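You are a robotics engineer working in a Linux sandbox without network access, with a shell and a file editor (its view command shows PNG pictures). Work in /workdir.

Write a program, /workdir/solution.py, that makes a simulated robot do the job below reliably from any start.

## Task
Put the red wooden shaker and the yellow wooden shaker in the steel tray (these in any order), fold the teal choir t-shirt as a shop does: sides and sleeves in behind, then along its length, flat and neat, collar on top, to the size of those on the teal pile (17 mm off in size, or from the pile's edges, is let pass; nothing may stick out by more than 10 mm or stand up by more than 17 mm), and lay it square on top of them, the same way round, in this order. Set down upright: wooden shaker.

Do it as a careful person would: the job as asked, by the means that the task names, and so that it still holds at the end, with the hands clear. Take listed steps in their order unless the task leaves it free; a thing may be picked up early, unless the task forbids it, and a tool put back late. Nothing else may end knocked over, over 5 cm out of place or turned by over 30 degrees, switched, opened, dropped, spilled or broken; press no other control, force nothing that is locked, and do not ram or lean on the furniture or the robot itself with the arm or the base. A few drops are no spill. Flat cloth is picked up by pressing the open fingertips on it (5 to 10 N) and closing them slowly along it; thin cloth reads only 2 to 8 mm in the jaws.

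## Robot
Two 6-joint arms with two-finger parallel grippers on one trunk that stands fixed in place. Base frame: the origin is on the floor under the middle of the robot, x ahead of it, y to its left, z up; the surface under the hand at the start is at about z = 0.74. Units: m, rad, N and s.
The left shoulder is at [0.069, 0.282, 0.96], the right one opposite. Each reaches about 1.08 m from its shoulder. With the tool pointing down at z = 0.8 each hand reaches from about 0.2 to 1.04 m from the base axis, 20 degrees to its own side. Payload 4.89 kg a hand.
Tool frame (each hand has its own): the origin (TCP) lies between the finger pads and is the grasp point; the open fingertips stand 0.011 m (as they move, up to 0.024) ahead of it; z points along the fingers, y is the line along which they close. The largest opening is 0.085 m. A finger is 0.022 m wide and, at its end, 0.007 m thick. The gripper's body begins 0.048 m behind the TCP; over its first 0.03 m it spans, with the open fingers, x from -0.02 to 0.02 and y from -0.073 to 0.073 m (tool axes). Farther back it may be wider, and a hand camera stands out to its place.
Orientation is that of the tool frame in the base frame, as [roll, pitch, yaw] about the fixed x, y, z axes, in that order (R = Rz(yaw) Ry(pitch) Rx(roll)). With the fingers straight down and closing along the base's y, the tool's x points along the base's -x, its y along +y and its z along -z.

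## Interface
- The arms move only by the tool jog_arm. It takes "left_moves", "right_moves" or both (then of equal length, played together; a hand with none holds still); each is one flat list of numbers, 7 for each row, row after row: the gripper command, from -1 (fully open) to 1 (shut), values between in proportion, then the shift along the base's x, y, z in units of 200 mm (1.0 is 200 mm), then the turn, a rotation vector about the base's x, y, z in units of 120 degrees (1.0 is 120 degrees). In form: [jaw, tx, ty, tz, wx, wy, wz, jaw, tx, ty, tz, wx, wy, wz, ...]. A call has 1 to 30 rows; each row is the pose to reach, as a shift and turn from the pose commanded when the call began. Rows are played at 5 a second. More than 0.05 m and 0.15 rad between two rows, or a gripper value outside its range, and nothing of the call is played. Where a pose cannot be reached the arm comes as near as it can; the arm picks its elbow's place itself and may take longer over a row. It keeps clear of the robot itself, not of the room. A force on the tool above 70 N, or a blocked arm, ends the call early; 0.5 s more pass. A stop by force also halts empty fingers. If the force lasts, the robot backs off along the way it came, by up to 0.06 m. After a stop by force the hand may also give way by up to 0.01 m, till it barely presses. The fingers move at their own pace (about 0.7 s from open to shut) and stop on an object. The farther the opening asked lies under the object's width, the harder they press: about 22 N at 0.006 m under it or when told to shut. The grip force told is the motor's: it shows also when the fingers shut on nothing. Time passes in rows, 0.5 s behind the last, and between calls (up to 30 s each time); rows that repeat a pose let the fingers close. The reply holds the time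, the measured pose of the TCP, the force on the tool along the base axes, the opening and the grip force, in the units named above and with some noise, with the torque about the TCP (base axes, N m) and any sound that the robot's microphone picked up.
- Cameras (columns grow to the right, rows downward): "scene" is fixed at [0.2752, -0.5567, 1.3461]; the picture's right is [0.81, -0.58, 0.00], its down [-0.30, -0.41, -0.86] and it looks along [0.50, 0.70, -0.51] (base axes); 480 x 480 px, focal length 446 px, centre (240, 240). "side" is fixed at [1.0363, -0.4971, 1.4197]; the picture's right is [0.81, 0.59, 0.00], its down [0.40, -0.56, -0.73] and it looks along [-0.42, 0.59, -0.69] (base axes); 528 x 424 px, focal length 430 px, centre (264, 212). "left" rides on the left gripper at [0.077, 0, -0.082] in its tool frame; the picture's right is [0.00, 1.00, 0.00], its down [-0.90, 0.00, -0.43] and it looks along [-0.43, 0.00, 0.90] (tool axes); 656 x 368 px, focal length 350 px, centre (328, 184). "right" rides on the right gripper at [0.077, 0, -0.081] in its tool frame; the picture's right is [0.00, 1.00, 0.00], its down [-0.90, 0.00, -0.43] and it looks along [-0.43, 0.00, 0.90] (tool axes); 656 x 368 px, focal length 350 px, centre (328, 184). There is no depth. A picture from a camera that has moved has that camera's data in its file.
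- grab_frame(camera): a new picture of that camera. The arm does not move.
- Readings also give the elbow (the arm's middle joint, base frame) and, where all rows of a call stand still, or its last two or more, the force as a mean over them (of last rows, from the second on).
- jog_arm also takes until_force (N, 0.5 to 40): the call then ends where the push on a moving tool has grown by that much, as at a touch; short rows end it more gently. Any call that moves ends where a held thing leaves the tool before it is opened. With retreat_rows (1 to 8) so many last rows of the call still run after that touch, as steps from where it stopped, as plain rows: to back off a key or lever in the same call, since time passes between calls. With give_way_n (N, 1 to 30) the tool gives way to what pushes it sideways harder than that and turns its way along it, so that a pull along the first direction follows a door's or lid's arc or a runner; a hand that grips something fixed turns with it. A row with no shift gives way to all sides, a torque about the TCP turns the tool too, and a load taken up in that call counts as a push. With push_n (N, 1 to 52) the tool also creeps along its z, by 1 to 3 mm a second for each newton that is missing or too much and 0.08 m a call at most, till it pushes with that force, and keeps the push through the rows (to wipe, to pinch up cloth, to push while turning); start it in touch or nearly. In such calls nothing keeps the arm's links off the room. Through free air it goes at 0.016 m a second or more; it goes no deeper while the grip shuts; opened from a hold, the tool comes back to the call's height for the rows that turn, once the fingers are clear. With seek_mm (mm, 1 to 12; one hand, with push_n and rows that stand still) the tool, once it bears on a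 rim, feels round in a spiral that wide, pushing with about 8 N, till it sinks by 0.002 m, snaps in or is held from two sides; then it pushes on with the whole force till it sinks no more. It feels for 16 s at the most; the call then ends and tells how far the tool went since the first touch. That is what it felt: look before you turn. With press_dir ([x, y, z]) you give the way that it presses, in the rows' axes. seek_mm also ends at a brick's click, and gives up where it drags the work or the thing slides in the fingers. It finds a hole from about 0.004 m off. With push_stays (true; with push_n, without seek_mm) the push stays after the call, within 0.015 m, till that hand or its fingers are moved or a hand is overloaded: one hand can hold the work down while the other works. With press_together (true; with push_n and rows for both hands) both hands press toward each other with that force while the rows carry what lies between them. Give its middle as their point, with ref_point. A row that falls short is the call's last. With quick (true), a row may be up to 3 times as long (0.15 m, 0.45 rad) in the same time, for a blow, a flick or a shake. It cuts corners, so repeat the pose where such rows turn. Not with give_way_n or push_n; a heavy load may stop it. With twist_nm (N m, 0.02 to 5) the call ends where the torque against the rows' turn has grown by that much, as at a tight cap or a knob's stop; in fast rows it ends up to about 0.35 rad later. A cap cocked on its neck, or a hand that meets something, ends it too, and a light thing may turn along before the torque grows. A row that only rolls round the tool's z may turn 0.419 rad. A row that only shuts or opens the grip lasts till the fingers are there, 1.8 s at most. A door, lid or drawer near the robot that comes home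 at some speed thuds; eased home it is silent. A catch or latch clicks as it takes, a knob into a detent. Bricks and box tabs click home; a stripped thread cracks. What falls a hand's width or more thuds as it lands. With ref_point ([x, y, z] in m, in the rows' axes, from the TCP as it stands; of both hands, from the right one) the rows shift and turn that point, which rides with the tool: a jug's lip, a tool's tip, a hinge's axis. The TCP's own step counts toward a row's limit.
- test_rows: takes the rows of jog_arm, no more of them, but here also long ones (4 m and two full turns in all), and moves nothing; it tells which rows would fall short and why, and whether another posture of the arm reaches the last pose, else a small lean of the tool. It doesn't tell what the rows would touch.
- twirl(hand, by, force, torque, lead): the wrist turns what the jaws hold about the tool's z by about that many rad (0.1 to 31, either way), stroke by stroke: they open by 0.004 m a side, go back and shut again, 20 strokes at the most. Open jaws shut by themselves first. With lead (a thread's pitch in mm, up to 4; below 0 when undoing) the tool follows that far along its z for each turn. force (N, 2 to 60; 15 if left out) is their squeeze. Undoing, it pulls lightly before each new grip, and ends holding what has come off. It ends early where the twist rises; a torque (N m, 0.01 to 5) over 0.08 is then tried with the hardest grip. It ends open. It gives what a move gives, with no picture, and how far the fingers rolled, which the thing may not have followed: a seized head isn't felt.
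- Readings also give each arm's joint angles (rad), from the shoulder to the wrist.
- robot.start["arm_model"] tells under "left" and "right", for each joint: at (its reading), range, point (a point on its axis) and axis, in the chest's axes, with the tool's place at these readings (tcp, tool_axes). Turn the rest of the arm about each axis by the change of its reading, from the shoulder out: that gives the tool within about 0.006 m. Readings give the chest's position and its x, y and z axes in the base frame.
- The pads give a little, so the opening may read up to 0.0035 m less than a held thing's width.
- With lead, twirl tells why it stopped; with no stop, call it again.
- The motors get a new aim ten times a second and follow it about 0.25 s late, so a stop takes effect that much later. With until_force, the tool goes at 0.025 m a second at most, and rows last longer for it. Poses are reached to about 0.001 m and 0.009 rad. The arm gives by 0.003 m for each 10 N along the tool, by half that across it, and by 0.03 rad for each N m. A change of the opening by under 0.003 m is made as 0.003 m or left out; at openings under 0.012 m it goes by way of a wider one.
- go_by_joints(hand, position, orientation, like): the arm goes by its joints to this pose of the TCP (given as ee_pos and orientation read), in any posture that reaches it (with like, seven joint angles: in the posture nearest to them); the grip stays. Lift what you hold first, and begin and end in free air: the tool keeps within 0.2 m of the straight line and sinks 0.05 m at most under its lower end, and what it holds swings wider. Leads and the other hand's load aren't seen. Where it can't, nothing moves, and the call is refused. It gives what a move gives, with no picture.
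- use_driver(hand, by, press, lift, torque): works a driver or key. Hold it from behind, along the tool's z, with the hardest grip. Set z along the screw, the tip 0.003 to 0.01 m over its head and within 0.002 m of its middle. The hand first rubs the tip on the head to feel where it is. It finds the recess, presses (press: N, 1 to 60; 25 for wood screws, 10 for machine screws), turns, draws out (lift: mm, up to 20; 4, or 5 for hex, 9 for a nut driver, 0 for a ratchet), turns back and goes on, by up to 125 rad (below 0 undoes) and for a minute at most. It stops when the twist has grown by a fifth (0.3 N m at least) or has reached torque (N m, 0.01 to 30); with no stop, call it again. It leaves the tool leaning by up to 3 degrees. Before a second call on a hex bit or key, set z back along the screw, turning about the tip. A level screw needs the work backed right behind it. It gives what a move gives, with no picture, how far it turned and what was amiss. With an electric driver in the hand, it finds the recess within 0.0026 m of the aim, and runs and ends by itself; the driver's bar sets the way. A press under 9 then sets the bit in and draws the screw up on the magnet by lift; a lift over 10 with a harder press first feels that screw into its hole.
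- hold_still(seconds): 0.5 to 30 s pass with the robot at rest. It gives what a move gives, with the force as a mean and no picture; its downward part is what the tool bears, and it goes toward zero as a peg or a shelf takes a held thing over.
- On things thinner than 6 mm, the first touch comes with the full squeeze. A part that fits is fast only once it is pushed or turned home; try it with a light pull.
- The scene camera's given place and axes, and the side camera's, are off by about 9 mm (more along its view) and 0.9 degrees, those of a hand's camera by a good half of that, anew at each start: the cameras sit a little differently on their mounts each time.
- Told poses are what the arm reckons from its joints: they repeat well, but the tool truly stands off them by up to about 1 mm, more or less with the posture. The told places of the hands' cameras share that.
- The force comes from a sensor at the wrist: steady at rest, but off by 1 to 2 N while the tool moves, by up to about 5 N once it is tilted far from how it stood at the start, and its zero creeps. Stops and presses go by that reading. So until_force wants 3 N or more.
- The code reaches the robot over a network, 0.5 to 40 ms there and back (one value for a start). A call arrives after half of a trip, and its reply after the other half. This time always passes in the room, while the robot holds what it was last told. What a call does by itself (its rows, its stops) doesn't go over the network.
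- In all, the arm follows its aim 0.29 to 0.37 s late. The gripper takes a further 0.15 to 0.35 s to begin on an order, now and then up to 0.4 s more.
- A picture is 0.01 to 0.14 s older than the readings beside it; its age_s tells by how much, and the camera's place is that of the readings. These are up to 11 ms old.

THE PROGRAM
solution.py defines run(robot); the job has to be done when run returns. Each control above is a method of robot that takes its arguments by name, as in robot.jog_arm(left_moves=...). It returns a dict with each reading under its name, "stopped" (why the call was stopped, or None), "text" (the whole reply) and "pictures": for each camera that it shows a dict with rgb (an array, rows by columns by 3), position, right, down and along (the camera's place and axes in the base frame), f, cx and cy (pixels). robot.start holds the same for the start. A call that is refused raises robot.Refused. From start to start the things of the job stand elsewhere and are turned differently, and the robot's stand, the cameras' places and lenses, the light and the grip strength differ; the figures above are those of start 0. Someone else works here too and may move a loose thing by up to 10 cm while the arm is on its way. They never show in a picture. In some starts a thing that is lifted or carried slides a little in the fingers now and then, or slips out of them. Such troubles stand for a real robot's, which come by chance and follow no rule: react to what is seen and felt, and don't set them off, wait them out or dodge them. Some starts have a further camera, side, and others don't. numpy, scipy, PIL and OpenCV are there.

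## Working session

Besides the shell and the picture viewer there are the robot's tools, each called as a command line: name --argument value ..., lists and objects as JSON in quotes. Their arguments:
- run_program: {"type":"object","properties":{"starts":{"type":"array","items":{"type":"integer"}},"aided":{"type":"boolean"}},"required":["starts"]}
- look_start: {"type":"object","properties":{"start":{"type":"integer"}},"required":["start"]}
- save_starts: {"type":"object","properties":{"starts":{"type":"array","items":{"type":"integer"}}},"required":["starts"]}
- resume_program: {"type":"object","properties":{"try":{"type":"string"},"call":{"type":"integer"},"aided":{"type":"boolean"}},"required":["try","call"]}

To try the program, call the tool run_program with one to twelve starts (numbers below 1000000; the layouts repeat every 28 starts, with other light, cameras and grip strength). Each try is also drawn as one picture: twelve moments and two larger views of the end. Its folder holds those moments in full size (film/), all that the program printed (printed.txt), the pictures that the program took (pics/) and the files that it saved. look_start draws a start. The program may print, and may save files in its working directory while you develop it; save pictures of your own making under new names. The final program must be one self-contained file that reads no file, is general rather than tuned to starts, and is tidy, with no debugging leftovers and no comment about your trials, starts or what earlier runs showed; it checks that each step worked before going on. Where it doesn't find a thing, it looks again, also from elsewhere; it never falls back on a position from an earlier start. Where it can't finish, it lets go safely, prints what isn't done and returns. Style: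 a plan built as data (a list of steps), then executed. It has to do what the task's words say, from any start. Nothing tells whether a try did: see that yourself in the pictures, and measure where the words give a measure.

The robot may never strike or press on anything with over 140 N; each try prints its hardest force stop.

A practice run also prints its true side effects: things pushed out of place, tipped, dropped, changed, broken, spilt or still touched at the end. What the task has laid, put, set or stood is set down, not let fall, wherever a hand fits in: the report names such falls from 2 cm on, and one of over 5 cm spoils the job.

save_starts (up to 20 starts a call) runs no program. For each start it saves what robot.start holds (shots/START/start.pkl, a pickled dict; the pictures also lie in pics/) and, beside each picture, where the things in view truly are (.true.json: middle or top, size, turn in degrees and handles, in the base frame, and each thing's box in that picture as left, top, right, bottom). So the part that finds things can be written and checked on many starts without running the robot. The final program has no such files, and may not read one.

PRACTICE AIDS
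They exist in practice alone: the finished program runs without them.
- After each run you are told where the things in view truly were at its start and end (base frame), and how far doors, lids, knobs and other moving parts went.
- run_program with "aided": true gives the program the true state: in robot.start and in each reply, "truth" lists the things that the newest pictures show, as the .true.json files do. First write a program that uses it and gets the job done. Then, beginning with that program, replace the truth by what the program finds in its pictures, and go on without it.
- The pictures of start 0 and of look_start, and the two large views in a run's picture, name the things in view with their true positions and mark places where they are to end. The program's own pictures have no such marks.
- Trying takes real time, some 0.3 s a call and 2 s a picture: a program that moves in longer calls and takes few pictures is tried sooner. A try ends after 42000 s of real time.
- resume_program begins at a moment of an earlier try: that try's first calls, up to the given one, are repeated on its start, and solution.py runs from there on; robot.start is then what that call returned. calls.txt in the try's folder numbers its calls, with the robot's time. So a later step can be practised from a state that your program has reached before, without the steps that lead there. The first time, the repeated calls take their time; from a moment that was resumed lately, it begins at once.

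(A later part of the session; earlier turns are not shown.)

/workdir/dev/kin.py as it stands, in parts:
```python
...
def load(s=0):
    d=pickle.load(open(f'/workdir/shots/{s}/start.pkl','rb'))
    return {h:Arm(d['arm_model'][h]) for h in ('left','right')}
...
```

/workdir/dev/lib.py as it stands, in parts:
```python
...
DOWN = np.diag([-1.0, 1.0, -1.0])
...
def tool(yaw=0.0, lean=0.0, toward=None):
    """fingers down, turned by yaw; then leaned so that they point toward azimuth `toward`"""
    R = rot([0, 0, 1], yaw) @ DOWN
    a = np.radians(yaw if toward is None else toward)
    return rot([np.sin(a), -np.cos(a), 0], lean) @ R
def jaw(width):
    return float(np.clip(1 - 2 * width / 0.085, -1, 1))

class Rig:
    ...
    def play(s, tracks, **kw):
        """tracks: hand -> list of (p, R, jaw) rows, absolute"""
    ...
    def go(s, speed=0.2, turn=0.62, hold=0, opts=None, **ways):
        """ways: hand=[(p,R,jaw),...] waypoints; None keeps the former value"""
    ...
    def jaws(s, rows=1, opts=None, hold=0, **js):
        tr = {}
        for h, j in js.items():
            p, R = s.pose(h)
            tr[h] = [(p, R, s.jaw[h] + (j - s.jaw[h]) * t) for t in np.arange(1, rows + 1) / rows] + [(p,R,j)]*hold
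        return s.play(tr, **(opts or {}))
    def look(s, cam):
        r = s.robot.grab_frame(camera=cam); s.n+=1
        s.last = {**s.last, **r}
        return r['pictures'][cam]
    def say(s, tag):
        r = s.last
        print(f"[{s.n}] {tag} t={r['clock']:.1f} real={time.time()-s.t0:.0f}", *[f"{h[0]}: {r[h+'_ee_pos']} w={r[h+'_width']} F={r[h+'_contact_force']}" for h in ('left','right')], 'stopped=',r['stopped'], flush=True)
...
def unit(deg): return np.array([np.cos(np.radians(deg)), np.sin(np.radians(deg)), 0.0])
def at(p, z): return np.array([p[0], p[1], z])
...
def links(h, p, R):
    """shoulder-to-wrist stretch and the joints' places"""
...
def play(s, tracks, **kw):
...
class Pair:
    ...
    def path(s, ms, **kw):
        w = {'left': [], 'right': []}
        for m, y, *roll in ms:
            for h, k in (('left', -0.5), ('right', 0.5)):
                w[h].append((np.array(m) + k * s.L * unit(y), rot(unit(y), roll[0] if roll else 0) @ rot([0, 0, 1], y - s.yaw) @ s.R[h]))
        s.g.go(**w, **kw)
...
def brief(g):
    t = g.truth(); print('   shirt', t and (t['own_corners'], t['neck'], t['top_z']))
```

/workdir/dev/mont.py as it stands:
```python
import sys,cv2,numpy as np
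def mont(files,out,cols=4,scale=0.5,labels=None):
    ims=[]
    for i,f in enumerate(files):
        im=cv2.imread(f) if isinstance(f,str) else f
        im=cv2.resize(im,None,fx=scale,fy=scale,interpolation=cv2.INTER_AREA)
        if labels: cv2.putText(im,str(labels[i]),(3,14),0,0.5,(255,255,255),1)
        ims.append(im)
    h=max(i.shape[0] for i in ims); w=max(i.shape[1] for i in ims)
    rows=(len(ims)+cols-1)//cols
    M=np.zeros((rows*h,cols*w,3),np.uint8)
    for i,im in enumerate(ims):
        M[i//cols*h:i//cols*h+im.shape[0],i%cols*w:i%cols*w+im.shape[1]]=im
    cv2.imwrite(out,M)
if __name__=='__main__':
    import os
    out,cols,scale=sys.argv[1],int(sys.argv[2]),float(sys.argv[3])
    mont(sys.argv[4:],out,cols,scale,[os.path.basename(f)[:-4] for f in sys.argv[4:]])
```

```bash
cd /workdir; cat dev/e3.py; echo ------; cat dev/e5.py; echo ------; cat dev/e6.py; echo -----; cat dev/e2.py; ls runs/010*; ls runs/010*/pics; cat runs/010*/printed.txt; cat runs/010*/calls.txt
```

```text
def run(robot):
    g = Rig(robot)
    g.look('right')
    o, eu, ev = frame(g.truth())
    A = o + 0.018 * eu + 0.092 * ev; C = o + 0.018 * eu - 0.12 * ev
    g.go(left=(at(A, 0.88), tool(0), jaw(0.036)), right=(at(C, 0.88), tool(0), jaw(0.036)))
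    pinch(g, left=(A, tool(0)), right=(C, tool(0)))
    P = Pair(g, 0.0)
    P.path([(at(P.mid, 0.775), P.yaw), (at(P.mid - 0.16 * eu - 0.01 * ev, 0.775), P.yaw)], speed=0.2)
    g.jaws(right=jaw(0.036))
    g.go(right=[(at(g.pose('right')[0], 0.83),), ([0.85, -0.17, 0.92],)])
    g.say('dragged'); g.look('right'); brief(g)
    t = g.truth(); c = np.array(t['own_corners']); ev = at(c[3] - c[2], 0); ev /= np.linalg.norm(ev); eu = np.cross(ev, [0, 0, 1])
    B = np.array(t['neck']) - 0.035 * eu + 0.092 * ev
    pinch(g, right=(B, tool(azim(eu))))
    g.look('right')
    P = Pair(g); m0 = at(P.mid - 0.04 * eu, 0.90)
    P.path([(m0, P.yaw)] + [(m0 + (np.array([0.48, -0.2, 0.93]) - m0) * t, P.yaw + (-90 - P.yaw) * t) for t in np.arange(1, 13) / 12], speed=0.24, turn=0.7)
    g.say('hanging'); g.look('side'); g.look('left'); brief(g)
    P.path([([0.55, -0.2, 0.81], -90), ([0.78, -0.2, 0.80], -90), ([0.85, -0.2, 0.770], -90)], speed=0.15)
    g.say('laid'); g.look('left'); brief(g)
    g.jaws(left=jaw(0.03), right=jaw(0.03))
    g.go(left=[(g.pose('left')[0] + [0.01, 0, 0.06],), ([0.70, 0.1, 0.95], tool(-90))], right=[(g.pose('right')[0] + [0.01, 0, 0.06],), ([0.72, -0.38, 1.02], tool(-90))])
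    g.say('fold1'); g.look('side'); g.look('right'); brief(g)
    t = g.truth(); c = np.array(t['own_corners'])[1]; nk = np.array(t['neck'])
    y = azim(nk - c) - np.degrees(np.arctan2(0.166, 0.435)); eu, ev = unit(y), unit(y + 90); print('yaw', y)
    A = c + 0.074 * ev + 0.018 * eu; B = nk - 0.035 * eu - 0.092 * ev
    pinch(g, left=(A, tool(y)), right=(B, tool(y)))
    g.look('left')
    P = Pair(g); m = at(P.mid, 0.767)
    P.path([(m + a * ev + up(b), P.yaw) for a, b in [(0.02, 0.04), (0.10, 0.13), (0.17, 0.16)]], speed=0.2)
    g.say('up'); g.look('side'); g.look('left'); brief(g)
    P.path([(m + a * ev + up(b), P.yaw) for a, b in [(0.13, 0.10), (0.08, 0.04), (0.015, 0.004)]], speed=0.15)
    g.say('down'); g.look('left'); brief(g)
    g.jaws(left=jaw(0.03), right=jaw(0.03))
    g.go(left=[(g.pose('left')[0] + [-0.01, 0, 0.06],), ([0.70, 0.1, 0.95], tool(-90))], right=[(g.pose('right')[0] + [-0.01, 0, 0.06],), ([0.72, -0.38, 1.02], tool(-90))])
    g.say('fold2'); g.look('side'); g.look('right'); brief(g)
------
def run(robot):
    g = Rig(robot)
    M = np.array([0.773, -0.213, 0]); ex = unit(0)
    RL, RR = tool(0, 28), tool(0)
    A = M - 0.062 * ex - 0.024 * RL[:, 2] * [1, 1, 0] + 0.005 * ex; B = M + 0.062 * ex
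    g.go(right=(at(B, 0.90), RR, jaw(0.04)), left=(at(A + [-0.03, 0.15, 0], 0.88), RL, jaw(0.04)))
    g.go(left=(at(A, 0.81),), right=(at(B, 0.81),))
    g.go(left=(at(A, 0.7675),), right=(at(B, 0.766),), speed=0.1); g.say('pressed')
    tr = {}
    for h in ('left', 'right'):
        p, R = g.pose(h)
        tr[h] = [(p + ex * 0.0006 * (i % 2 - 0.5), R, j) for i, j in enumerate([jaw(0.03), jaw(0.02), jaw(0.01), 1, 1, 1, 1])]
    g.play(tr, push_n=7, press_dir=[0, 0, -1]); g.say('pinched'); g.look('left'); g.look('right')
    P = Pair(g, 0.003); m = P.mid
    P.path([(m + [0, -0.0, 0.10], P.yaw), (m + [-0.02, -0.03, 0.245], P.yaw)], speed=0.15)
    g.say('up'); g.look('left'); g.look('side'); brief(g)
    P.path([(m + [-0.01, 0.02, 0.17], P.yaw), (m + [0, 0.12, 0.06], P.yaw), (m + [0, 0.20, 0.008], P.yaw)], speed=0.15)
    g.say('laid'); g.look('left'); brief(g)
    g.jaws(left=jaw(0.03), right=jaw(0.03))
    g.go(left=[(g.pose('left')[0] + [-0.01, 0.005, 0.07],), ([0.55, 0.2, 0.95], tool(-60, 30))], right=[(g.pose('right')[0] + [0, 0.005, 0.07],), ([0.72, -0.13, 1.0], tool(0))])
    g.say('fold3'); g.look('right'); g.look('side'); brief(g)
------
def run(robot):
    g = Rig(robot)
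    g.jaw = dict(left=1.0, right=1.0)
    P = Pair(g, 0.003); m = P.mid
    m0 = m + [-0.03, 0, 0.23]; m1 = np.array([0.49, -0.16, 0.93])
    P.path([(m + [0, 0, 0.10], P.yaw), (m0, P.yaw)] + [(m0 + (m1 - m0) * t + up(0.05 * np.sin(np.pi * t)), P.yaw + (-90 - P.yaw) * t) for t in np.arange(1, 13) / 12], speed=0.22, turn=0.7)
    g.say('hang'); g.look('side'); brief(g)
    P.path([([0.53, -0.16, 0.80], -90), ([0.80, -0.16, 0.79], -90), ([0.87, -0.16, 0.776], -90)], speed=0.15)
    g.say('laid'); brief(g)
    g.jaws(left=jaw(0.03), right=jaw(0.03))
    g.go(left=[(g.pose('left')[0] + [0.01, 0.02, 0.07],), ([0.6, 0.2, 0.95], tool(-60, 35))], right=[(g.pose('right')[0] + [0.01, 0, 0.07],), ([0.70, -0.16, 1.0], tool(0), jaw(0.085))])
    g.say('fold3'); g.look('right'); g.look('left'); brief(g)
    c = np.array([0.775, -0.16, 0])
    g.go(right=[(at(c, 0.80), tool(90)), (at(c, 0.775),)])
    g.go(right=(at(c, 0.75),), speed=0.03, opts=dict(until_force=3)); g.say('touch')
    z = g.pose('right')[0][2]
    C = np.array([0.898, -0.654, 0.782]); y = -16; e = unit(y); n = unit(y + 90)
    c1 = np.array([0.84, -0.24, 0])
    g.go(right=[(at(c + (c1 - c) * t, z), tool(90 - 100 * t)) for t in (0.5, 1.0)], speed=0.1, turn=0.5, opts=dict(push_n=3))
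    g.say('turned'); g.look('left'); g.look('side'); brief(g)
    c2 = C + 0.23 * n
    g.go(right=[(at(c1 + (c2 - c1) * t, z), tool(-10 - 96 * t)) for t in (0.5, 1.0)], speed=0.1, turn=0.5, opts=dict(push_n=3))
    g.say('turned'); g.look('left'); brief(g)
    g.go(right=[(at(c2, 0.85),), (c2 - 0.1 * e + up(0.22), tool(y))])
    g.look('right'); brief(g)
-----
def run(robot):
    g = Rig(robot)
    T = robot.start['truth']
    tray = g.truth('steel tray'); shirt = g.truth()
    for k, s in enumerate([t for t in T if t['name'] == 'wooden shaker']):
        p = np.array(s['centre']); q = np.array(tray['centre']) + (0.033 if k == 0 else -0.033) * unit(tray['yaw'])
        R = tool(0, 10)
        g.go(left=[(at(p, 0.87), R, jaw(0.07)), (at(p, 0.785),)])
        g.jaws(left=1.0, hold=1); g.say('shaker')
        g.go(left=[(at(p, 0.88),), (at(q, 0.88),), (at(q, 0.80),)])
        g.go(left=(at(q, 0.789),), speed=0.05)
        g.jaws(left=jaw(0.056))
        g.go(left=(at(q, 0.88),))
    o, eu, ev = frame(shirt)
    A = o + 0.018 * eu + 0.092 * ev
    g.go(left=(at(A, 0.88), tool(0)), right=([0.85, -0.2, 0.95], tool(0)))
    pinch(g, left=(A, tool(0)))
    g.look('left')
    A = A - 0.13 * eu; B = A + 0.382 * eu
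    g.go(left=[(at(g.pose('left')[0], 0.778),), (at(A, 0.778),)], speed=0.15)
    g.say('dragged'); g.look('right'); print(g.truth())
    pinch(g, right=(B, tool(0)))
    g.look('right'); g.look('left')
    A, B = g.pose('left')[0], g.pose('right')[0]
    L = np.linalg.norm((A - B)[:2]) + 0.004; mid = (A + B) / 2
    def both(m, yaw): return dict(left=(m - L / 2 * unit(yaw), tool(yaw)), right=(m + L / 2 * unit(yaw), tool(yaw)))
    def path(ms, **kw):
        w = [both(np.array(m), y) for m, y in ms]
        g.go(left=[x['left'] for x in w], right=[x['right'] for x in w], **kw)
    path([(at(mid, 0.93), 0)] + [(at(mid, 0.93) + (np.array([0.48, -0.2, 0.93]) - at(mid, 0.93)) * t, -90 * t) for t in np.arange(1, 13) / 12], speed=0.24, turn=0.7)
    g.say('hanging'); g.look('side'); g.look('left'); g.look('scene'); print(g.truth())
    path([([0.55, -0.2, 0.81], -90), ([0.78, -0.2, 0.80], -90), ([0.85, -0.2, 0.770], -90)], speed=0.15)
    g.say('laid'); g.look('side'); g.look('left'); g.look('right'); print(g.truth())
    g.jaws(left=jaw(0.03), right=jaw(0.03))
    path([([0.86, -0.2, 0.83], -90)], speed=0.15)
    g.go(left=([0.72, 0.1, 1.0], tool(-90)), right=([0.66, -0.2, 1.08], tool(0)))
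    g.say('done'); g.look('side'); g.look('left'); g.look('right'); print(g.truth())
calls.txt
film
film.png
pics
printed.txt
solution.py
066_side.json
066_side.png
071_right.json
071_right.png
072_left.json
072_left.png
078_left.json
078_left.png
079_side.json
079_side.png
081_left.json
081_left.png
084_right.json
084_right.png
[1] hang t=91.8 real=73 l: [0.4896, -0.0925, 0.9264] w=0.0053 F=[0.1, -1.0, 1.0] r: [0.4891, -0.2275, 0.926] w=0.0055 F=[0.0, 0.4, -0.3] stopped= None
   shirt ([[0.497, -0.23, 0.695], [0.494, -0.085, 0.69], [0.48, -0.176, 0.743], [0.501, -0.143, 0.747]], [0.465, -0.168, 0.703], 0.917)
[3] laid t=96.1 real=146 l: [0.8708, -0.092, 0.7779] w=0.0053 F=[0.1, -1.5, 4.0] r: [0.8695, -0.2268, 0.7779] w=0.0055 F=[-1.6, 0.2, 2.9] stopped= None
   shirt ([[0.684, -0.211, 0.748], [0.672, -0.098, 0.748], [0.719, -0.18, 0.752], [0.726, -0.137, 0.746]], [0.675, -0.165, 0.746], 0.773)
[5] fold3 t=101.0 real=187 l: [0.5992, 0.2, 0.9498] w=0.0305 F=[0.8, -0.4, 1.0] r: [0.7, -0.1601, 1.0004] w=0.0847 F=[0.0, -0.1, -0.3] stopped= None
   shirt ([[0.683, -0.211, 0.748], [0.672, -0.098, 0.748], [0.718, -0.18, 0.752], [0.725, -0.138, 0.746]], [0.675, -0.165, 0.746], 0.773)
[9] touch t=106.1 real=219 l: [0.5998, 0.1996, 0.9501] w=0.0305 F=[0.6, -0.3, 1.7] r: [0.7751, -0.1603, 0.7598] w=0.0852 F=[0.1, 0.0, 2.2] stopped= stopped in row 5 (right hand): the force on the tool changed by as much as was asked; the commanded pose now lies on the row's line, as far along as the tool got
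[10] turned t=110.6 real=311 l: [0.5997, 0.1996, 0.9502] w=0.0305 F=[0.5, -0.2, 1.5] r: [0.8395, -0.2394, 0.7591] w=0.0852 F=[-0.6, 0.6, 2.7] stopped= None
   shirt ([[0.802, -0.141, 0.748], [0.914, -0.14, 0.748], [0.829, -0.18, 0.746], [0.871, -0.19, 0.743]], [0.849, -0.137, 0.746], 0.776)
[13] turned t=115.0 real=381 l: [0.5998, 0.1995, 0.9502] w=0.0305 F=[0.6, 0.0, 1.5] r: [0.962, -0.4333, 0.7588] w=0.0857 F=[-0.2, 1.2, 3.3] stopped= None
   shirt ([[1.063, -0.406, 0.747], [1.052, -0.518, 0.748], [1.022, -0.428, 0.746], [1.007, -0.468, 0.743]], [1.063, -0.452, 0.745], 0.774)
   shirt ([[1.064, -0.405, 0.748], [1.052, -0.518, 0.748], [1.023, -0.427, 0.75], [1.007, -0.468, 0.745]], [1.063, -0.452, 0.745], 0.773)
1 2.9 s jog_arm
2 5.2 s jog_arm
3 7.9 s jog_arm
4 8.9 s jog_arm
5 10.2 s jog_arm
6 11.4 s jog_arm
7 13.9 s jog_arm
8 16.2 s jog_arm
9 18.8 s jog_arm
10 19.9 s jog_arm
11 21.1 s jog_arm
12 22.4 s jog_arm
13 22.4 s grab_frame
14 24.9 s jog_arm
15 26.3 s jog_arm
16 29.8 s jog_arm
17 31.6 s jog_arm
18 33.1 s jog_arm
19 36.5 s jog_arm
20 36.5 s grab_frame
21 38.2 s jog_arm
22 41.9 s jog_arm
23 41.9 s grab_frame
24 45.7 s jog_arm
25 45.7 s grab_frame
26 45.7 s grab_frame
27 49.6 s jog_arm
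28 49.6 s grab_frame
29 50.8 s jog_arm
30 53.3 s jog_arm
31 53.3 s grab_frame
32 53.3 s grab_frame
33 56.0 s jog_arm
34 63.9 s jog_arm
35 63.9 s grab_frame
36 66.4 s jog_arm
37 66.4 s grab_frame
38 66.4 s grab_frame
39 69.0 s jog_arm
40 69.0 s grab_frame
41 70.4 s jog_arm
42 72.5 s jog_arm
43 76.0 s jog_arm
44 77.6 s jog_arm
45 78.9 s jog_arm
46 86.5 s jog_arm
47 91.8 s jog_arm
48 91.8 s grab_frame
49 96.1 s jog_arm
50 97.3 s jog_arm
51 101.0 s jog_arm
52 101.0 s grab_frame
53 101.0 s grab_frame
54 104.5 s jog_arm
55 106.1 s jog_arm
56 110.6 s jog_arm
57 110.6 s grab_frame
58 110.6 s grab_frame
59 115.0 s jog_arm
60 115.0 s grab_frame
61 118.9 s jog_arm
62 118.9 s grab_frame
```

```bash
cd /workdir; cat dev/o.py dev/v.py dev/tab.py dev/outl.py; python3 dev/v.py 010 3 0.8
```

```text
# usage: o.py run:pic:z:cx:cy:half ...  rectified top views with 2cm dots
import sys,glob; sys.path.insert(0,'/workdir/dev')
import numpy as np,cv2
from outl import loadpic
ims=[]
N=700 if len(sys.argv)<=3 else 500
for a in sys.argv[1:]:
    r,n,z,cx,cy,h=a.split(':'); z,cx,cy,h=map(float,(z,cx,cy,h))
    p=loadpic(glob.glob(f'/workdir/runs/{r}*/pics/{int(n):03d}_*.png')[0])
    res=2*h/N
    Y,X=np.meshgrid(cy+h-res*np.arange(N),cx+h-res*np.arange(N))
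    d=np.stack([X,Y,np.full_like(X,z)],-1)-p['position']; w=d@p['along']
    im=cv2.remap(p['rgb'],(p['cx']+p['f']*(d@p['right'])/w).astype('f4'),(p['cy']+p['f']*(d@p['down'])/w).astype('f4'),cv2.INTER_CUBIC)[...,::-1].copy()
    im=cv2.convertScaleAbs(im,alpha=1.3)
    for x in np.arange(np.ceil((cx-h)/0.05)*0.05,cx+h,0.05):
        rr=int((cx+h-x)/res); cv2.putText(im,'%.2f'%x,(0,rr+4),0,0.4,(255,255,255))
        for y in np.arange(np.ceil((cy-h)/0.05)*0.05,cy+h,0.05):
            c=int((cy+h-y)/res); cv2.circle(im,(c,rr),1,(255,255,255),-1); cv2.putText(im,'%.2f'%y,(c-18,N-4),0,0.35,(255,255,255))
    ims.append(im)
while len(ims)>3 and len(ims)%3: ims.append(np.zeros_like(ims[0]))
cv2.imwrite('/workdir/dev/m.png',np.hstack(ims) if len(ims)<=3 else np.vstack([np.hstack(ims[i:i+3]) for i in range(0,len(ims),3)]))
# usage: v.py run_prefix cols scale [first [last]] : montage of a run's pictures into dev/m.png
import sys,glob,os
sys.path.insert(0,'/workdir/dev')
from mont import mont
d=sorted(glob.glob(f'/workdir/runs/{sys.argv[1]}*'))[0]
fs=[f for f in sorted(glob.glob(d+'/pics/*.png')) if not os.path.basename(f).startswith('000')]
a=int(sys.argv[4]) if len(sys.argv)>4 else 0; b=int(sys.argv[5]) if len(sys.argv)>5 else 999
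fs=[f for f in fs if a<=int(os.path.basename(f)[:3])<=b]
if os.path.exists('/workdir/dev/m.png'): os.remove('/workdir/dev/m.png')
mont(fs,'/workdir/dev/m.png',int(sys.argv[2]),float(sys.argv[3]),[os.path.basename(f)[:-4] for f in fs])
import pickle,numpy as np,cv2
def ortho(p,z=0.74,x0=0.45,x1=1.35,y0=-1.0,y1=0.6,res=0.002):
    xs=np.arange(x1,x0,-res); ys=np.arange(y1,y0,-res)
    Y,X=np.meshgrid(ys,xs)
    d=np.stack([X,Y,np.full_like(X,z)],-1)-p['position']
    w=d@p['along']; u=p['cx']+p['f']*(d@p['right'])/w; v=p['cy']+p['f']*(d@p['down'])/w
    u[w<0.02]=-9
    return cv2.remap(p['rgb'],u.astype('f4'),v.astype('f4'),cv2.INTER_LINEAR)
if __name__=='__main__':
    from mont import mont
    d=pickle.load(open('shots/8/start.pkl','rb'))
    ims=[]
    for c,p in d['pictures'].items():
        im=ortho(p)[...,::-1].copy()
        for x in np.arange(0.5,1.31,0.1):
            r=int((1.35-x)/0.002); cv2.line(im,(0,r),(8,r),(255,255,255)); cv2.putText(im,'%.1f'%x,(10,r+4),0,0.4,(255,255,255))
        for y in np.arange(-0.9,0.51,0.1):
            r=int((0.6-y)/0.002); cv2.line(im,(r,440),(r,450),(255,255,255)); cv2.putText(im,'%.1f'%y,(r-12,436),0,0.4,(255,255,255))
        ims.append(im)
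    mont(ims,'dev/m.png',2,0.9)
import sys; sys.path.insert(0,'dev')
import pickle,json,numpy as np,cv2
from PIL import Image
def loadpic(f):
    p={k:np.array(v) if isinstance(v,list) else v for k,v in json.load(open(f[:-4]+'.json')).items()}
    p['rgb']=np.array(Image.open(f).convert('RGB')); return p
if __name__=='__main__':
    from tab import ortho
    ims=[]
    for s in (13,10):
        d=pickle.load(open(f'shots/{s}/start.pkl','rb')); p=d['pictures']['right']
        t=[t for t in json.load(open(f'shots/{s}/pics/000_right.true.json'))['things'] if 'neck' in t][0]
        c=np.array(t['own_corners']); o=(c[0]+c[1])/2; eu=np.array(t['neck'])-o; eu[2]=0; eu/=np.linalg.norm(eu); ev=np.cross([0,0,1],eu)
        res=0.0007
        V,U=np.meshgrid(np.arange(0.28,-0.28,-res),np.arange(0.48,-0.03,-res))
        P=o+U[...,None]*eu+V[...,None]*ev; P[...,2]=0.743
        dd=P-p['position']; w=dd@p['along']
        im=cv2.remap(p['rgb'],(p['cx']+p['f']*(dd@p['right'])/w).astype('f4'),(p['cy']+p['f']*(dd@p['down'])/w).astype('f4'),cv2.INTER_CUBIC)[...,::-1].copy()
        for u in np.arange(0,0.46,0.05):
            r=int((0.48-u)/res); cv2.putText(im,'%.2f'%u,(0,r+4),0,0.4,(255,255,255))
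            for v in np.arange(-0.25,0.26,0.05): cv2.circle(im,(int((0.28-v)/res),r),1,(255,255,255),-1)
        ims.append(im)
    cv2.imwrite('dev/m.png',np.hstack(ims))
```

View /workdir/dev/m.png

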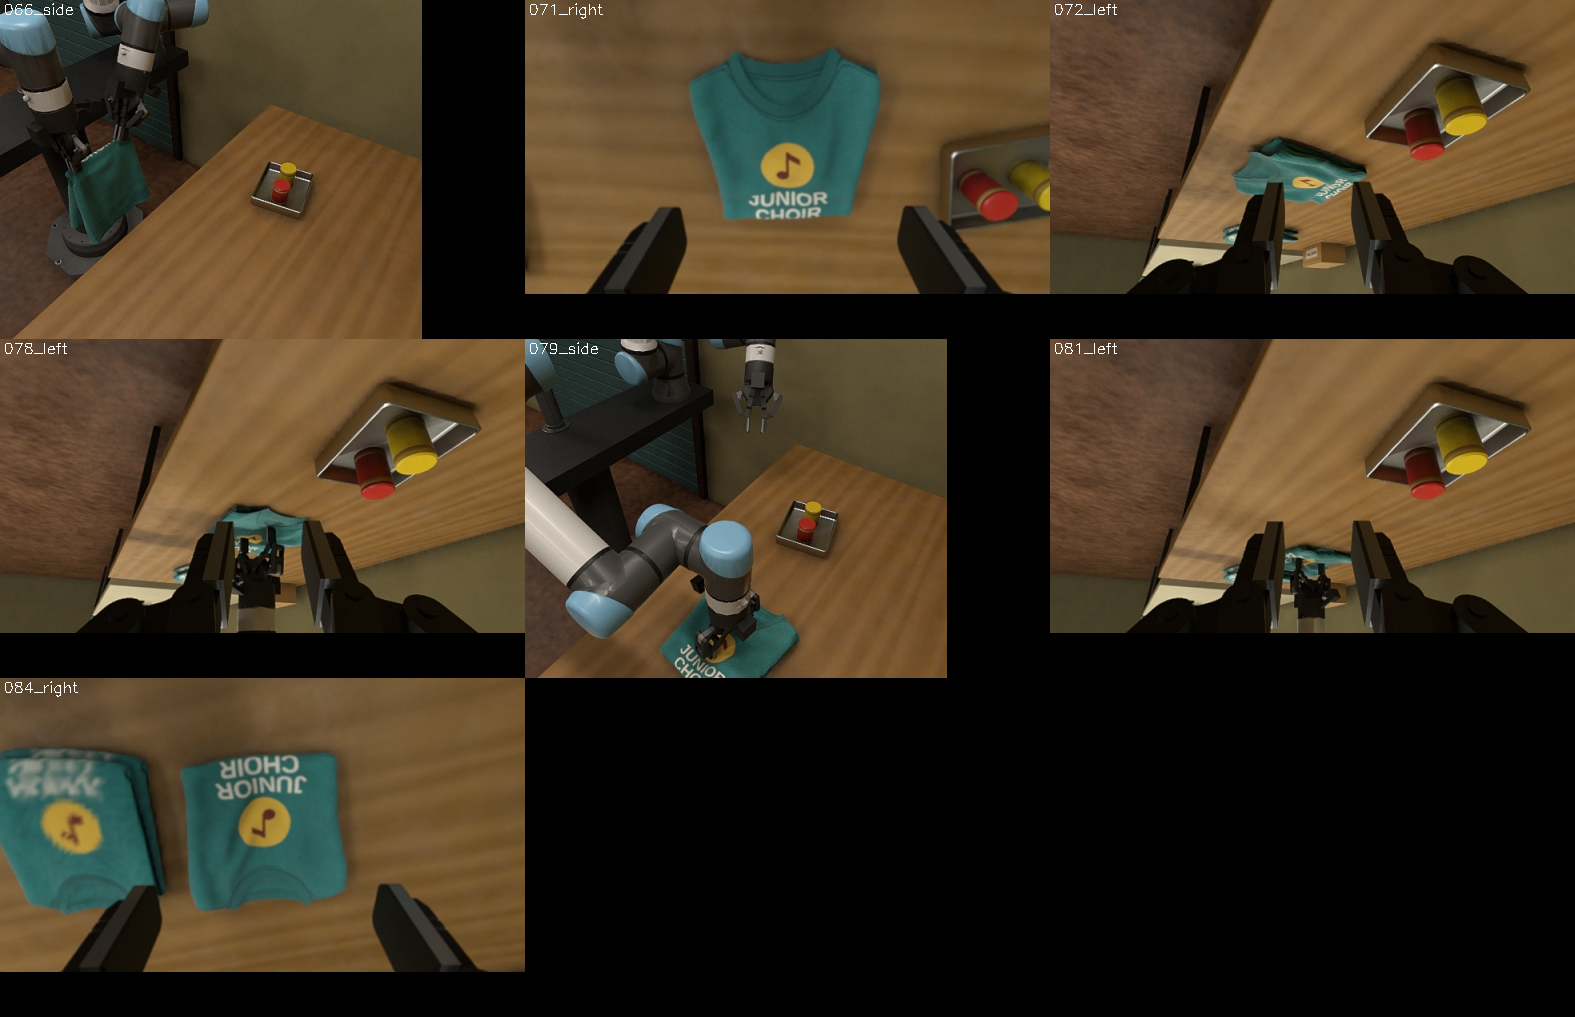

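```bash
cd /workdir; python3 dev/o.py 010:71:0.755:0.77:-0.16:0.16 010:84:0.755:0.96:-0.47:0.2
```

```text
(no output)
```

View /workdir/dev/m.png

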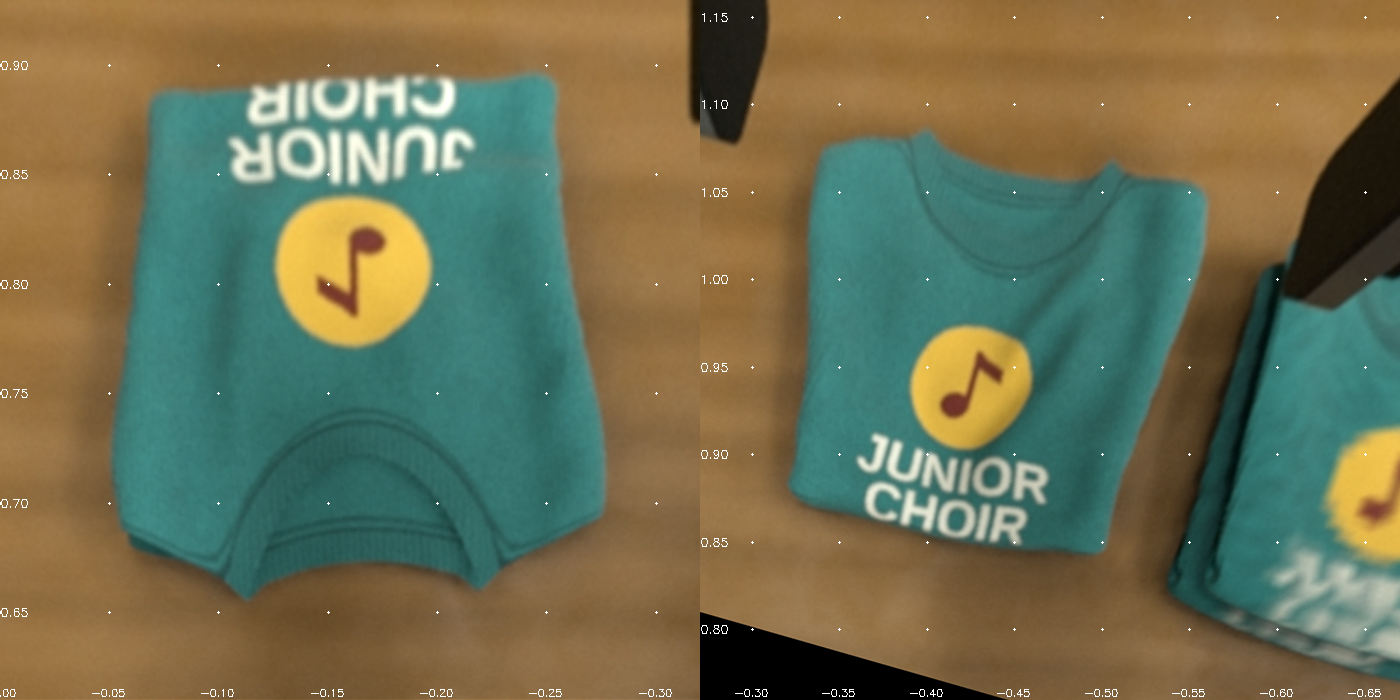

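```bash
cd /workdir
cat dev/summ.py; python3 dev/summ.py | head -60; python3 - <<'E'
import json
t=json.load(open('shots/0/pics/000_right.true.json'))
print(json.dumps(t,indent=0)[:3000])
E
```

```text
import json,glob,pickle,os
for s in range(40):
    th={}
    for f in glob.glob(f'shots/{s}/pics/*.true.json'):
        for t in json.load(open(f))['things']:
            k=(t['name'],tuple(t.get('centre',t.get('top'))))
            th[k]=t
    d=pickle.load(open(f'shots/{s}/start.pkl','rb'))
    print('==',s,list(d['pictures']),d['left_ee_pos'],d['right_ee_pos'], [ (d['pictures'][c]['rgb'].shape[:2],d['pictures'][c]['f']) for c in ('left','right')])
    for k,t in sorted(th.items()):
        t=dict(t); t.pop('box',None); t.pop('corners',None); t.pop('tilt',None)
        if t['name']=='choir tray': continue
        print('   ',*[v for v in t.values()])
== 0 ['scene', 'right', 'left', 'side'] [0.6512, 0.324, 1.0195] [0.6413, -0.2239, 1.0808] [((368, 656), 350.3), ((368, 656), 350.3)]
    steel tray [0.825, 0.125, 0.755] [0.15, 0.13, 0.03] -78.0 [0.74, 0.77]
    teal choir t-shirt [0.882, -0.23, 0.742] 0.748 [[0.65, -0.064, 0.742], [0.651, -0.397, 0.742], [0.997, -0.482, 0.743], [0.996, 0.022, 0.743]] 1.0 [1.085, -0.23, 0.742]
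    wooden shaker [0.663, 0.058, 0.77] [0.042, 0.042, 0.06] -112.0 [0.74, 0.8]
    wooden shaker [0.667, 0.221, 0.77] [0.042, 0.042, 0.06] -91.0 [0.74, 0.8]
== 1 ['scene', 'right', 'left', 'side'] [0.6007, 0.2325, 0.9896] [0.5281, -0.1879, 1.0651] [((368, 656), 350.3), ((368, 656), 350.3)]
    steel tray [0.882, 0.179, 0.755] [0.15, 0.13, 0.03] -119.0 [0.74, 0.77]
    teal choir t-shirt [0.867, -0.204, 0.742] 0.75 [[0.639, -0.033, 0.742], [0.632, -0.366, 0.742], [0.977, -0.459, 0.743], [0.986, 0.046, 0.743]] 1.0 [1.07, -0.208, 0.742]
    wooden shaker [0.69, 0.114, 0.77] [0.042, 0.042, 0.06] 63.0 [0.74, 0.8]
    wooden shaker [0.701, 0.212, 0.77] [0.042, 0.042, 0.06] -56.0 [0.74, 0.8]
== 2 ['scene', 'right', 'left', 'side'] [0.6702, 0.2186, 1.0191] [0.4947, -0.2633, 1.0564] [((368, 656), 350.3), ((368, 656), 350.3)]
    steel tray [0.887, 0.21, 0.755] [0.15, 0.13, 0.03] -104.0 [0.74, 0.77]
    teal choir t-shirt [0.866, -0.153, 0.742] 0.748 [[0.64, 0.02, 0.742], [0.63, -0.312, 0.742], [0.973, -0.409, 0.743], [0.989, 0.095, 0.743]] 1.0 [1.069, -0.16, 0.742]
    wooden shaker [0.659, 0.119, 0.77] [0.042, 0.042, 0.06] -114.0 [0.74, 0.8]
    wooden shaker [0.769, 0.044, 0.77] [0.042, 0.042, 0.06] -81.0 [0.74, 0.8]
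== 3 ['scene', 'right', 'left', 'side'] [0.6434, 0.2541, 1.0272] [0.5595, -0.2997, 0.9983] [((368, 656), 350.3), ((368, 656), 350.3)]
    steel tray [0.864, 0.08, 0.755] [0.15, 0.13, 0.03] -91.0 [0.74, 0.77]
    teal choir t-shirt [0.891, -0.274, 0.742] 0.749 [[0.662, -0.104, 0.742], [0.657, -0.437, 0.742], [1.002, -0.528, 0.743], [1.009, -0.023, 0.743]] 1.0 [1.094, -0.277, 0.742]
    wooden shaker [0.714, 0.067, 0.77] [0.042, 0.042, 0.06] -5.0 [0.74, 0.8]
    wooden shaker [0.781, 0.203, 0.77] [0.042, 0.042, 0.06] -81.0 [0.74, 0.8]
== 4 ['scene', 'right', 'left', 'side'] [0.5321, 0.1771, 1.0858] [0.6524, -0.288, 1.073] [((368, 656), 350.3), ((368, 656), 350.3)]
    teal choir t-shirt [0.893, -0.209, 0.742] 0.749 [[0.668, -0.033, 0.742], [0.655, -0.366, 0.742], [0.997, -0.465, 0.743], [1.018, 0.039, 0.743]] 1.0 [1.096, -0.217, 0.742]
    wooden shaker [0.711, 0.088, 0.77] [0.042, 0.042, 0.06] -154.0 [0.74, 0.8]
    wooden shaker [0.719, 0.255, 0.77] [0.042, 0.042, 0.06] -54.0 [0.74, 0.8]
== 5 ['scene', 'right', 'left', 'side'] [0.5812, 0.1728, 1.062] [0.4998, -0.2546, 1.0543] [((368, 656), 350.3), ((368, 656), 350.3)]
    steel tray [0.869, 0.104, 0.755] [0.15, 0.13, 0.03] -84.0 [0.74, 0.77]
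    teal choir t-shirt [0.866, -0.213, 0.742] 0.748 [[0.634, -0.048, 0.742], [0.635, -0.38, 0.742], [0.982, -0.465, 0.743], [0.98, 0.039, 0.743]] 1.0 [1.069, -0.213, 0.742]
    wooden shaker [0.656, 0.197, 0.77] [0.042, 0.042, 0.06] -129.0 [0.74, 0.8]
    wooden shaker [0.672, -0.021, 0.77] [0.042, 0.042, 0.06] -70.0 [0.74, 0.8]
== 6 ['scene', 'right', 'left', 'side'] [0.6551, 0.2775, 1.0417] [0.5755, -0.2351, 1.0572] [((368, 656), 350.3), ((368, 656), 350.3)]
    steel tray [0.865, 0.194, 0.755] [0.15, 0.13, 0.03] -76.0 [0.74, 0.77]
    teal choir t-shirt [0.862, -0.162, 0.742] 0.748 [[0.625, -0.004, 0.742], [0.637, -0.337, 0.742], [0.986, -0.41, 0.743], [0.968, 0.094, 0.743]] 1.0 [1.065, -0.155, 0.742]
    wooden shaker [0.701, 0.197, 0.77] [0.042, 0.042, 0.06] -55.0 [0.74, 0.8]
    wooden shaker [0.727, 0.045, 0.77] [0.042, 0.042, 0.06] -112.0 [0.74, 0.8]
== 7 ['scene', 'right', 'left', 'side'] [0.7016, 0.3173, 1.0409] [0.5847, -0.258, 1.0537] [((368, 656), 350.3), ((368, 656), 350.3)]
    steel tray [0.861, 0.131, 0.755] [0.15, 0.13, 0.03] -83.0 [0.74, 0.77]
    teal choir t-shirt [0.858, -0.208, 0.742] 0.748 [[0.622, -0.049, 0.742], [0.631, -0.381, 0.742], [0.98, -0.457, 0.743], [0.965, 0.047, 0.743]] 1.0 [1.061, -0.202, 0.742]
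    wooden shaker [0.697, 0.204, 0.77] [0.042, 0.042, 0.06] -92.0 [0.74, 0.8]
    wooden shaker [0.7, 0.102, 0.77] [0.042, 0.042, 0.06] -71.0 [0.74, 0.8]
== 8 ['scene', 'right', 'left', 'side'] [0.6684, 0.2389, 1.0667] [0.6412, -0.3344, 1.0829] [((368, 656), 350.3), ((368, 656), 350.3)]
    steel tray [0.856, 0.115, 0.755] [0.15, 0.13, 0.03] -111.0 [0.74, 0.77]
    teal choir t-shirt [0.878, -0.203, 0.742] 0.748 [[0.648, -0.034, 0.742], [0.645, -0.367, 0.742], [0.99, -0.457, 0.743], [0.995, 0.048, 0.743]] 1.0 [1.081, -0.206, 0.742]
    wooden shaker [0.691, 0.031, 0.77] [0.042, 0.042, 0.06] -102.0 [0.74, 0.8]
    wooden shaker [0.708, 0.236, 0.77] [0.042, 0.042, 0.06] -60.0 [0.74, 0.8]
== 9 ['scene', 'right', 'left', 'side'] [0.6194, 0.2187, 1.052] [0.6376, -0.36, 1.064] [((368, 656), 350.3), ((368, 656), 350.3)]
    steel tray [0.863, 0.051, 0.755] [0.15, 0.13, 0.03] -92.0 [0.74, 0.77]
    teal choir t-shirt [0.902, -0.267, 0.742] 0.748 [[0.67, -0.102, 0.742], [0.671, -0.435, 0.742], [1.018, -0.519, 0.743], [1.016, -0.014, 0.743]] 1.0 [1.105, -0.266, 0.742]
    wooden shaker [0.69, -0.027, 0.77] [0.042, 0.042, 0.06] -94.0 [0.74, 0.8]
    wooden shaker [0.708, 0.158, 0.77] [0.042, 0.042, 0.06] -67.0 [0.74, 0.8]
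== 10 ['scene', 'right', 'left', 'side'] [0.6065, 0.1435, 1.0474] [0.6985, -0.3191, 1.0173] [((368, 656), 350.3), ((368, 656), 350.3)]
    steel tray [0.877, 0.063, 0.755] [0.15, 0.13, 0.03] -97.0 [0.74, 0.77]
    teal choir t-shirt [0.862, -0.261, 0.742] 0.749 [[0.628, -0.098, 0.742], [0.633, -0.431, 0.742], [0.981, -0.512, 0.743], [0.972, -0.007, 0.743]] 1.0 [1.065, -0.258, 0.742]
    wooden shaker [0.661, 0.166, 0.77] [0.042, 0.042, 0.06] -97.0 [0.74, 0.8]
    wooden shaker [0.809, -0.069, 0.77] [0.042, 0.042, 0.06] -83.0 [0.74, 0.8]
== 11 ['scene', 'right', 'left', 'side'] [0.5588, 0.25, 1.0124] [0.6209, -0.201, 0.991] [((368, 656), 350.3), ((368, 656), 350.3)]
    steel tray [0.877, 0.127, 0.755] [0.15, 0.13, 0.03] -103.0 [0.74, 0.77]
    teal choir t-shirt [0.875, -0.212, 0.742] 0.748 [[0.646, -0.043, 0.742], [0.641, -0.376, 0.742], [0.986, -0.466, 0.743], [0.993, 0.038, 0.743]] 1.0 [1.078, -0.215, 0.742]
    wooden shaker [0.686, 0.107, 0.77] [0.042, 0.042, 0.06] -100.0 [0.74, 0.8]
    wooden shaker [0.694, 0.228, 0.77] [0.042, 0.042, 0.06] -83.0 [0.74, 0.8]
== 12 ['scene', 'right', 'left', 'side'] [0.5149, 0.2212, 1.0287] [0.696, -0.2885, 1.0302] [((368, 656), 350.3), ((368, 656), 350.3)]
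{
"time_s": 0.0,
"things": [
{
"name": "wooden shaker",
"centre": [
0.663,
0.058,
0.77
],
"size": [
0.042,
0.042,
0.06
],
"yaw": -112.0,
"tilt": 0,
"foot_top_z": [
0.74,
0.8
],
"box": [
547,
90,
620,
139
]
},
{
"name": "choir tray",
"top": [
0.825,
0.125,
0.744
],
"size": [
0.142,
0.122
],
"yaw": -78.0
},
{
"name": "wooden shaker",
"centre": [
0.667,
0.221,
0.77
],
"size": [
0.042,
0.042,
0.06
],
"yaw": -91.0,
"tilt": 0,
"foot_top_z": [
0.74,
0.8
]
},
{
"name": "teal choir t-shirt",
"centre": [
0.882,
-0.23,
0.742
],
"corners": [
[
0.651,
-0.397,
0.742
],
[
0.997,
-0.482,
0.743
],
[
0.996,
0.022,
0.743
],
[
0.65,
-0.064,
0.742
]
],
"top_z": 0.748,
"own_corners": [
[
0.65,
-0.064,
0.742
],
[
0.651,
-0.397,
0.742
],
[
0.997,
-0.482,
0.743
],
[
0.996,
0.022,
0.743
]
],
"lies_open": 1.0,
"neck": [
1.085,
-0.23,
0.742
],
"box": [
180,
98,
472,
364
]
},
{
"name": "steel tray",
"centre": [
0.825,
0.125,
0.755
],
"size": [
0.15,
0.13,
0.03
],
"yaw": -78.0,
"tilt": 0,
"foot_top_z": [
0.74,
0.77
],
"box": [
524,
174,
656,
282
]
}
]
}Traceback (most recent call last):
  File "/workdir/dev/summ.py", line 13, in <module>
    print('   ',*[v for v in t.values()])
    ~~~~~^^^^^^^^^^^^^^^^^^^^^^^^^^^^^^^^
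BrokenPipeError: [Errno 32] Broken pipe
```

```bash
cd /workdir; python3 - <<'E'
import json,glob
names={}
for s in range(40):
    th={}
    for f in glob.glob(f'shots/{s}/pics/*.true.json'):
        for t in json.load(open(f))['things']:
            th[(t['name'],tuple(t.get('centre',t.get('top'))))]=t
    for k in th: names[k[0]]=names.get(k[0],0)+1
    sh=[t for t in th.values() if 'neck' in t][0]
    print(s,sh['centre'][:2],[(t['name'],t.get('centre',t.get('top')),t.get('size'),t.get('yaw')) for t in th.values() if t['name'] not in('wooden shaker','steel tray','choir tray','teal choir t-shirt')])
print(names)
E
```

```text
0 [0.882, -0.23] []
1 [0.867, -0.204] []
2 [0.866, -0.153] []
3 [0.891, -0.274] []
4 [0.893, -0.209] []
5 [0.866, -0.213] []
6 [0.862, -0.162] []
7 [0.858, -0.208] []
8 [0.878, -0.203] []
9 [0.902, -0.267] []
10 [0.862, -0.261] []
11 [0.875, -0.212] []
12 [0.873, -0.171] []
13 [0.836, -0.255] [('folded teal t-shirt', [0.823, -0.68, 0.771], [0.189, 0.229, 0.021], -89.0), ('folded teal t-shirt', [0.822, -0.677, 0.75], [0.189, 0.229, 0.021], -92.0)]
14 [0.883, -0.214] []
15 [0.866, -0.23] []
16 [0.863, -0.21] []
17 [0.841, -0.215] [('folded teal t-shirt', [0.836, -0.628, 0.771], [0.189, 0.229, 0.021], -87.0), ('folded teal t-shirt', [0.837, -0.623, 0.75], [0.189, 0.229, 0.021], -89.0)]
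18 [0.836, -0.219] []
19 [0.866, -0.13] []
20 [0.89, -0.168] []
21 [0.848, -0.223] []
22 [0.856, -0.165] []
23 [0.833, -0.222] []
24 [0.891, -0.183] []
25 [0.897, -0.223] []
26 [0.839, -0.222] []
27 [0.841, -0.316] []
28 [0.882, -0.23] []
29 [0.867, -0.204] []
30 [0.866, -0.154] [('folded teal t-shirt', [0.865, -0.589, 0.771], [0.189, 0.229, 0.021], -106.0), ('folded teal t-shirt', [0.863, -0.585, 0.75], [0.189, 0.229, 0.021], -109.0)]
31 [0.891, -0.274] []
32 [0.893, -0.209] []
33 [0.866, -0.213] []
34 [0.862, -0.162] []
35 [0.858, -0.208] []
36 [0.878, -0.203] []
37 [0.902, -0.267] []
38 [0.862, -0.261] []
39 [0.875, -0.212] []
{'wooden shaker': 80, 'choir tray': 40, 'teal choir t-shirt': 40, 'steel tray': 28, 'folded teal t-shirt': 6}
```

```bash
cd /workdir
cat > dev/e7.py <<'E'
def run(robot):
    g = Rig(robot)
    C = np.array([0.898, -0.654, 0.782]); y = -16; e = unit(y); n = unit(y + 90)
    E = np.array([0.950, -0.527, 0])
    R = tool(y, 10, y + 90); w = 0.05
    p = E + 0.016 * n
    g.go(left=([0.72, 0.0, 0.93], tool(-75, 30), jaw(0.085)), right=[(at(p, 0.83), R, jaw(w)), (at(p, 0.772),)])
    g.say('above')
    tr = [(at(p, 0.768) + e * 0.0006 * (i % 2 - 0.5), R, j) for i, j in enumerate([jaw(0.05), jaw(0.05), jaw(0.04), jaw(0.03), jaw(0.02), jaw(0.01), 1, 1, 1, 1])]
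    g.play(dict(right=tr), push_n=6, press_dir=[0, 0, -1]); g.say('pinched'); g.look('right'); g.look('left'); brief(g)
    R2 = tool(y, 35, y + 90)
    q = C - 0.085 * n
    g.go(right=[(at(p, 0.86), R2)], speed=0.12); g.say('up'); g.look('right'); g.look('left'); g.look('side'); brief(g)
    g.go(right=[(at(C + 0.02 * n, 0.87),)], speed=0.12); g.say('mid'); g.look('right'); g.look('left'); brief(g)
    g.go(right=[(at(C - 0.05 * n, 0.85),), (at(q, 0.815),)], speed=0.12); g.say('there'); g.look('right'); g.look('left'); brief(g)
    g.jaws(right=jaw(0.03))
    g.go(right=[(at(q - 0.04 * n, 0.85),), (at(C - 0.1 * e, 1.02), tool(y), jaw(0.085))])
    g.say('done'); g.look('right'); brief(g); print(g.last['truth'])
E
cat dev/lib.py dev/e7.py > solution.py
python3 - <<'E'
import sys; sys.path.insert(0,'dev')
from lib import *
C = np.array([0.898, -0.654, 0.782]); y = -16; e = unit(y); n = unit(y + 90);p=np.array([0.950, -0.527, 0])+0.016*n
for P,R in [(at(p,0.83),tool(y,10,y+90)),(at(p,0.86),tool(y,35,y+90)),(at(C+.02*n,0.87),tool(y,35,y+90)),(at(C-.05*n,0.85),tool(y,35,y+90)),(at(C-.085*n,0.815),tool(y,35,y+90)),(at(C-.125*n,0.85),tool(y,35,y+90)),(at(C-.1*e,1.02),tool(y))]:
    print(round(links('right',P,R)[0],3))
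print(links('left',np.array([0.72, 0.0, 0.93]), tool(-75, 30))[0])
E
```

```text
0.79
0.783
0.779
0.79
0.794
0.81
0.724
0.608136911899093
```

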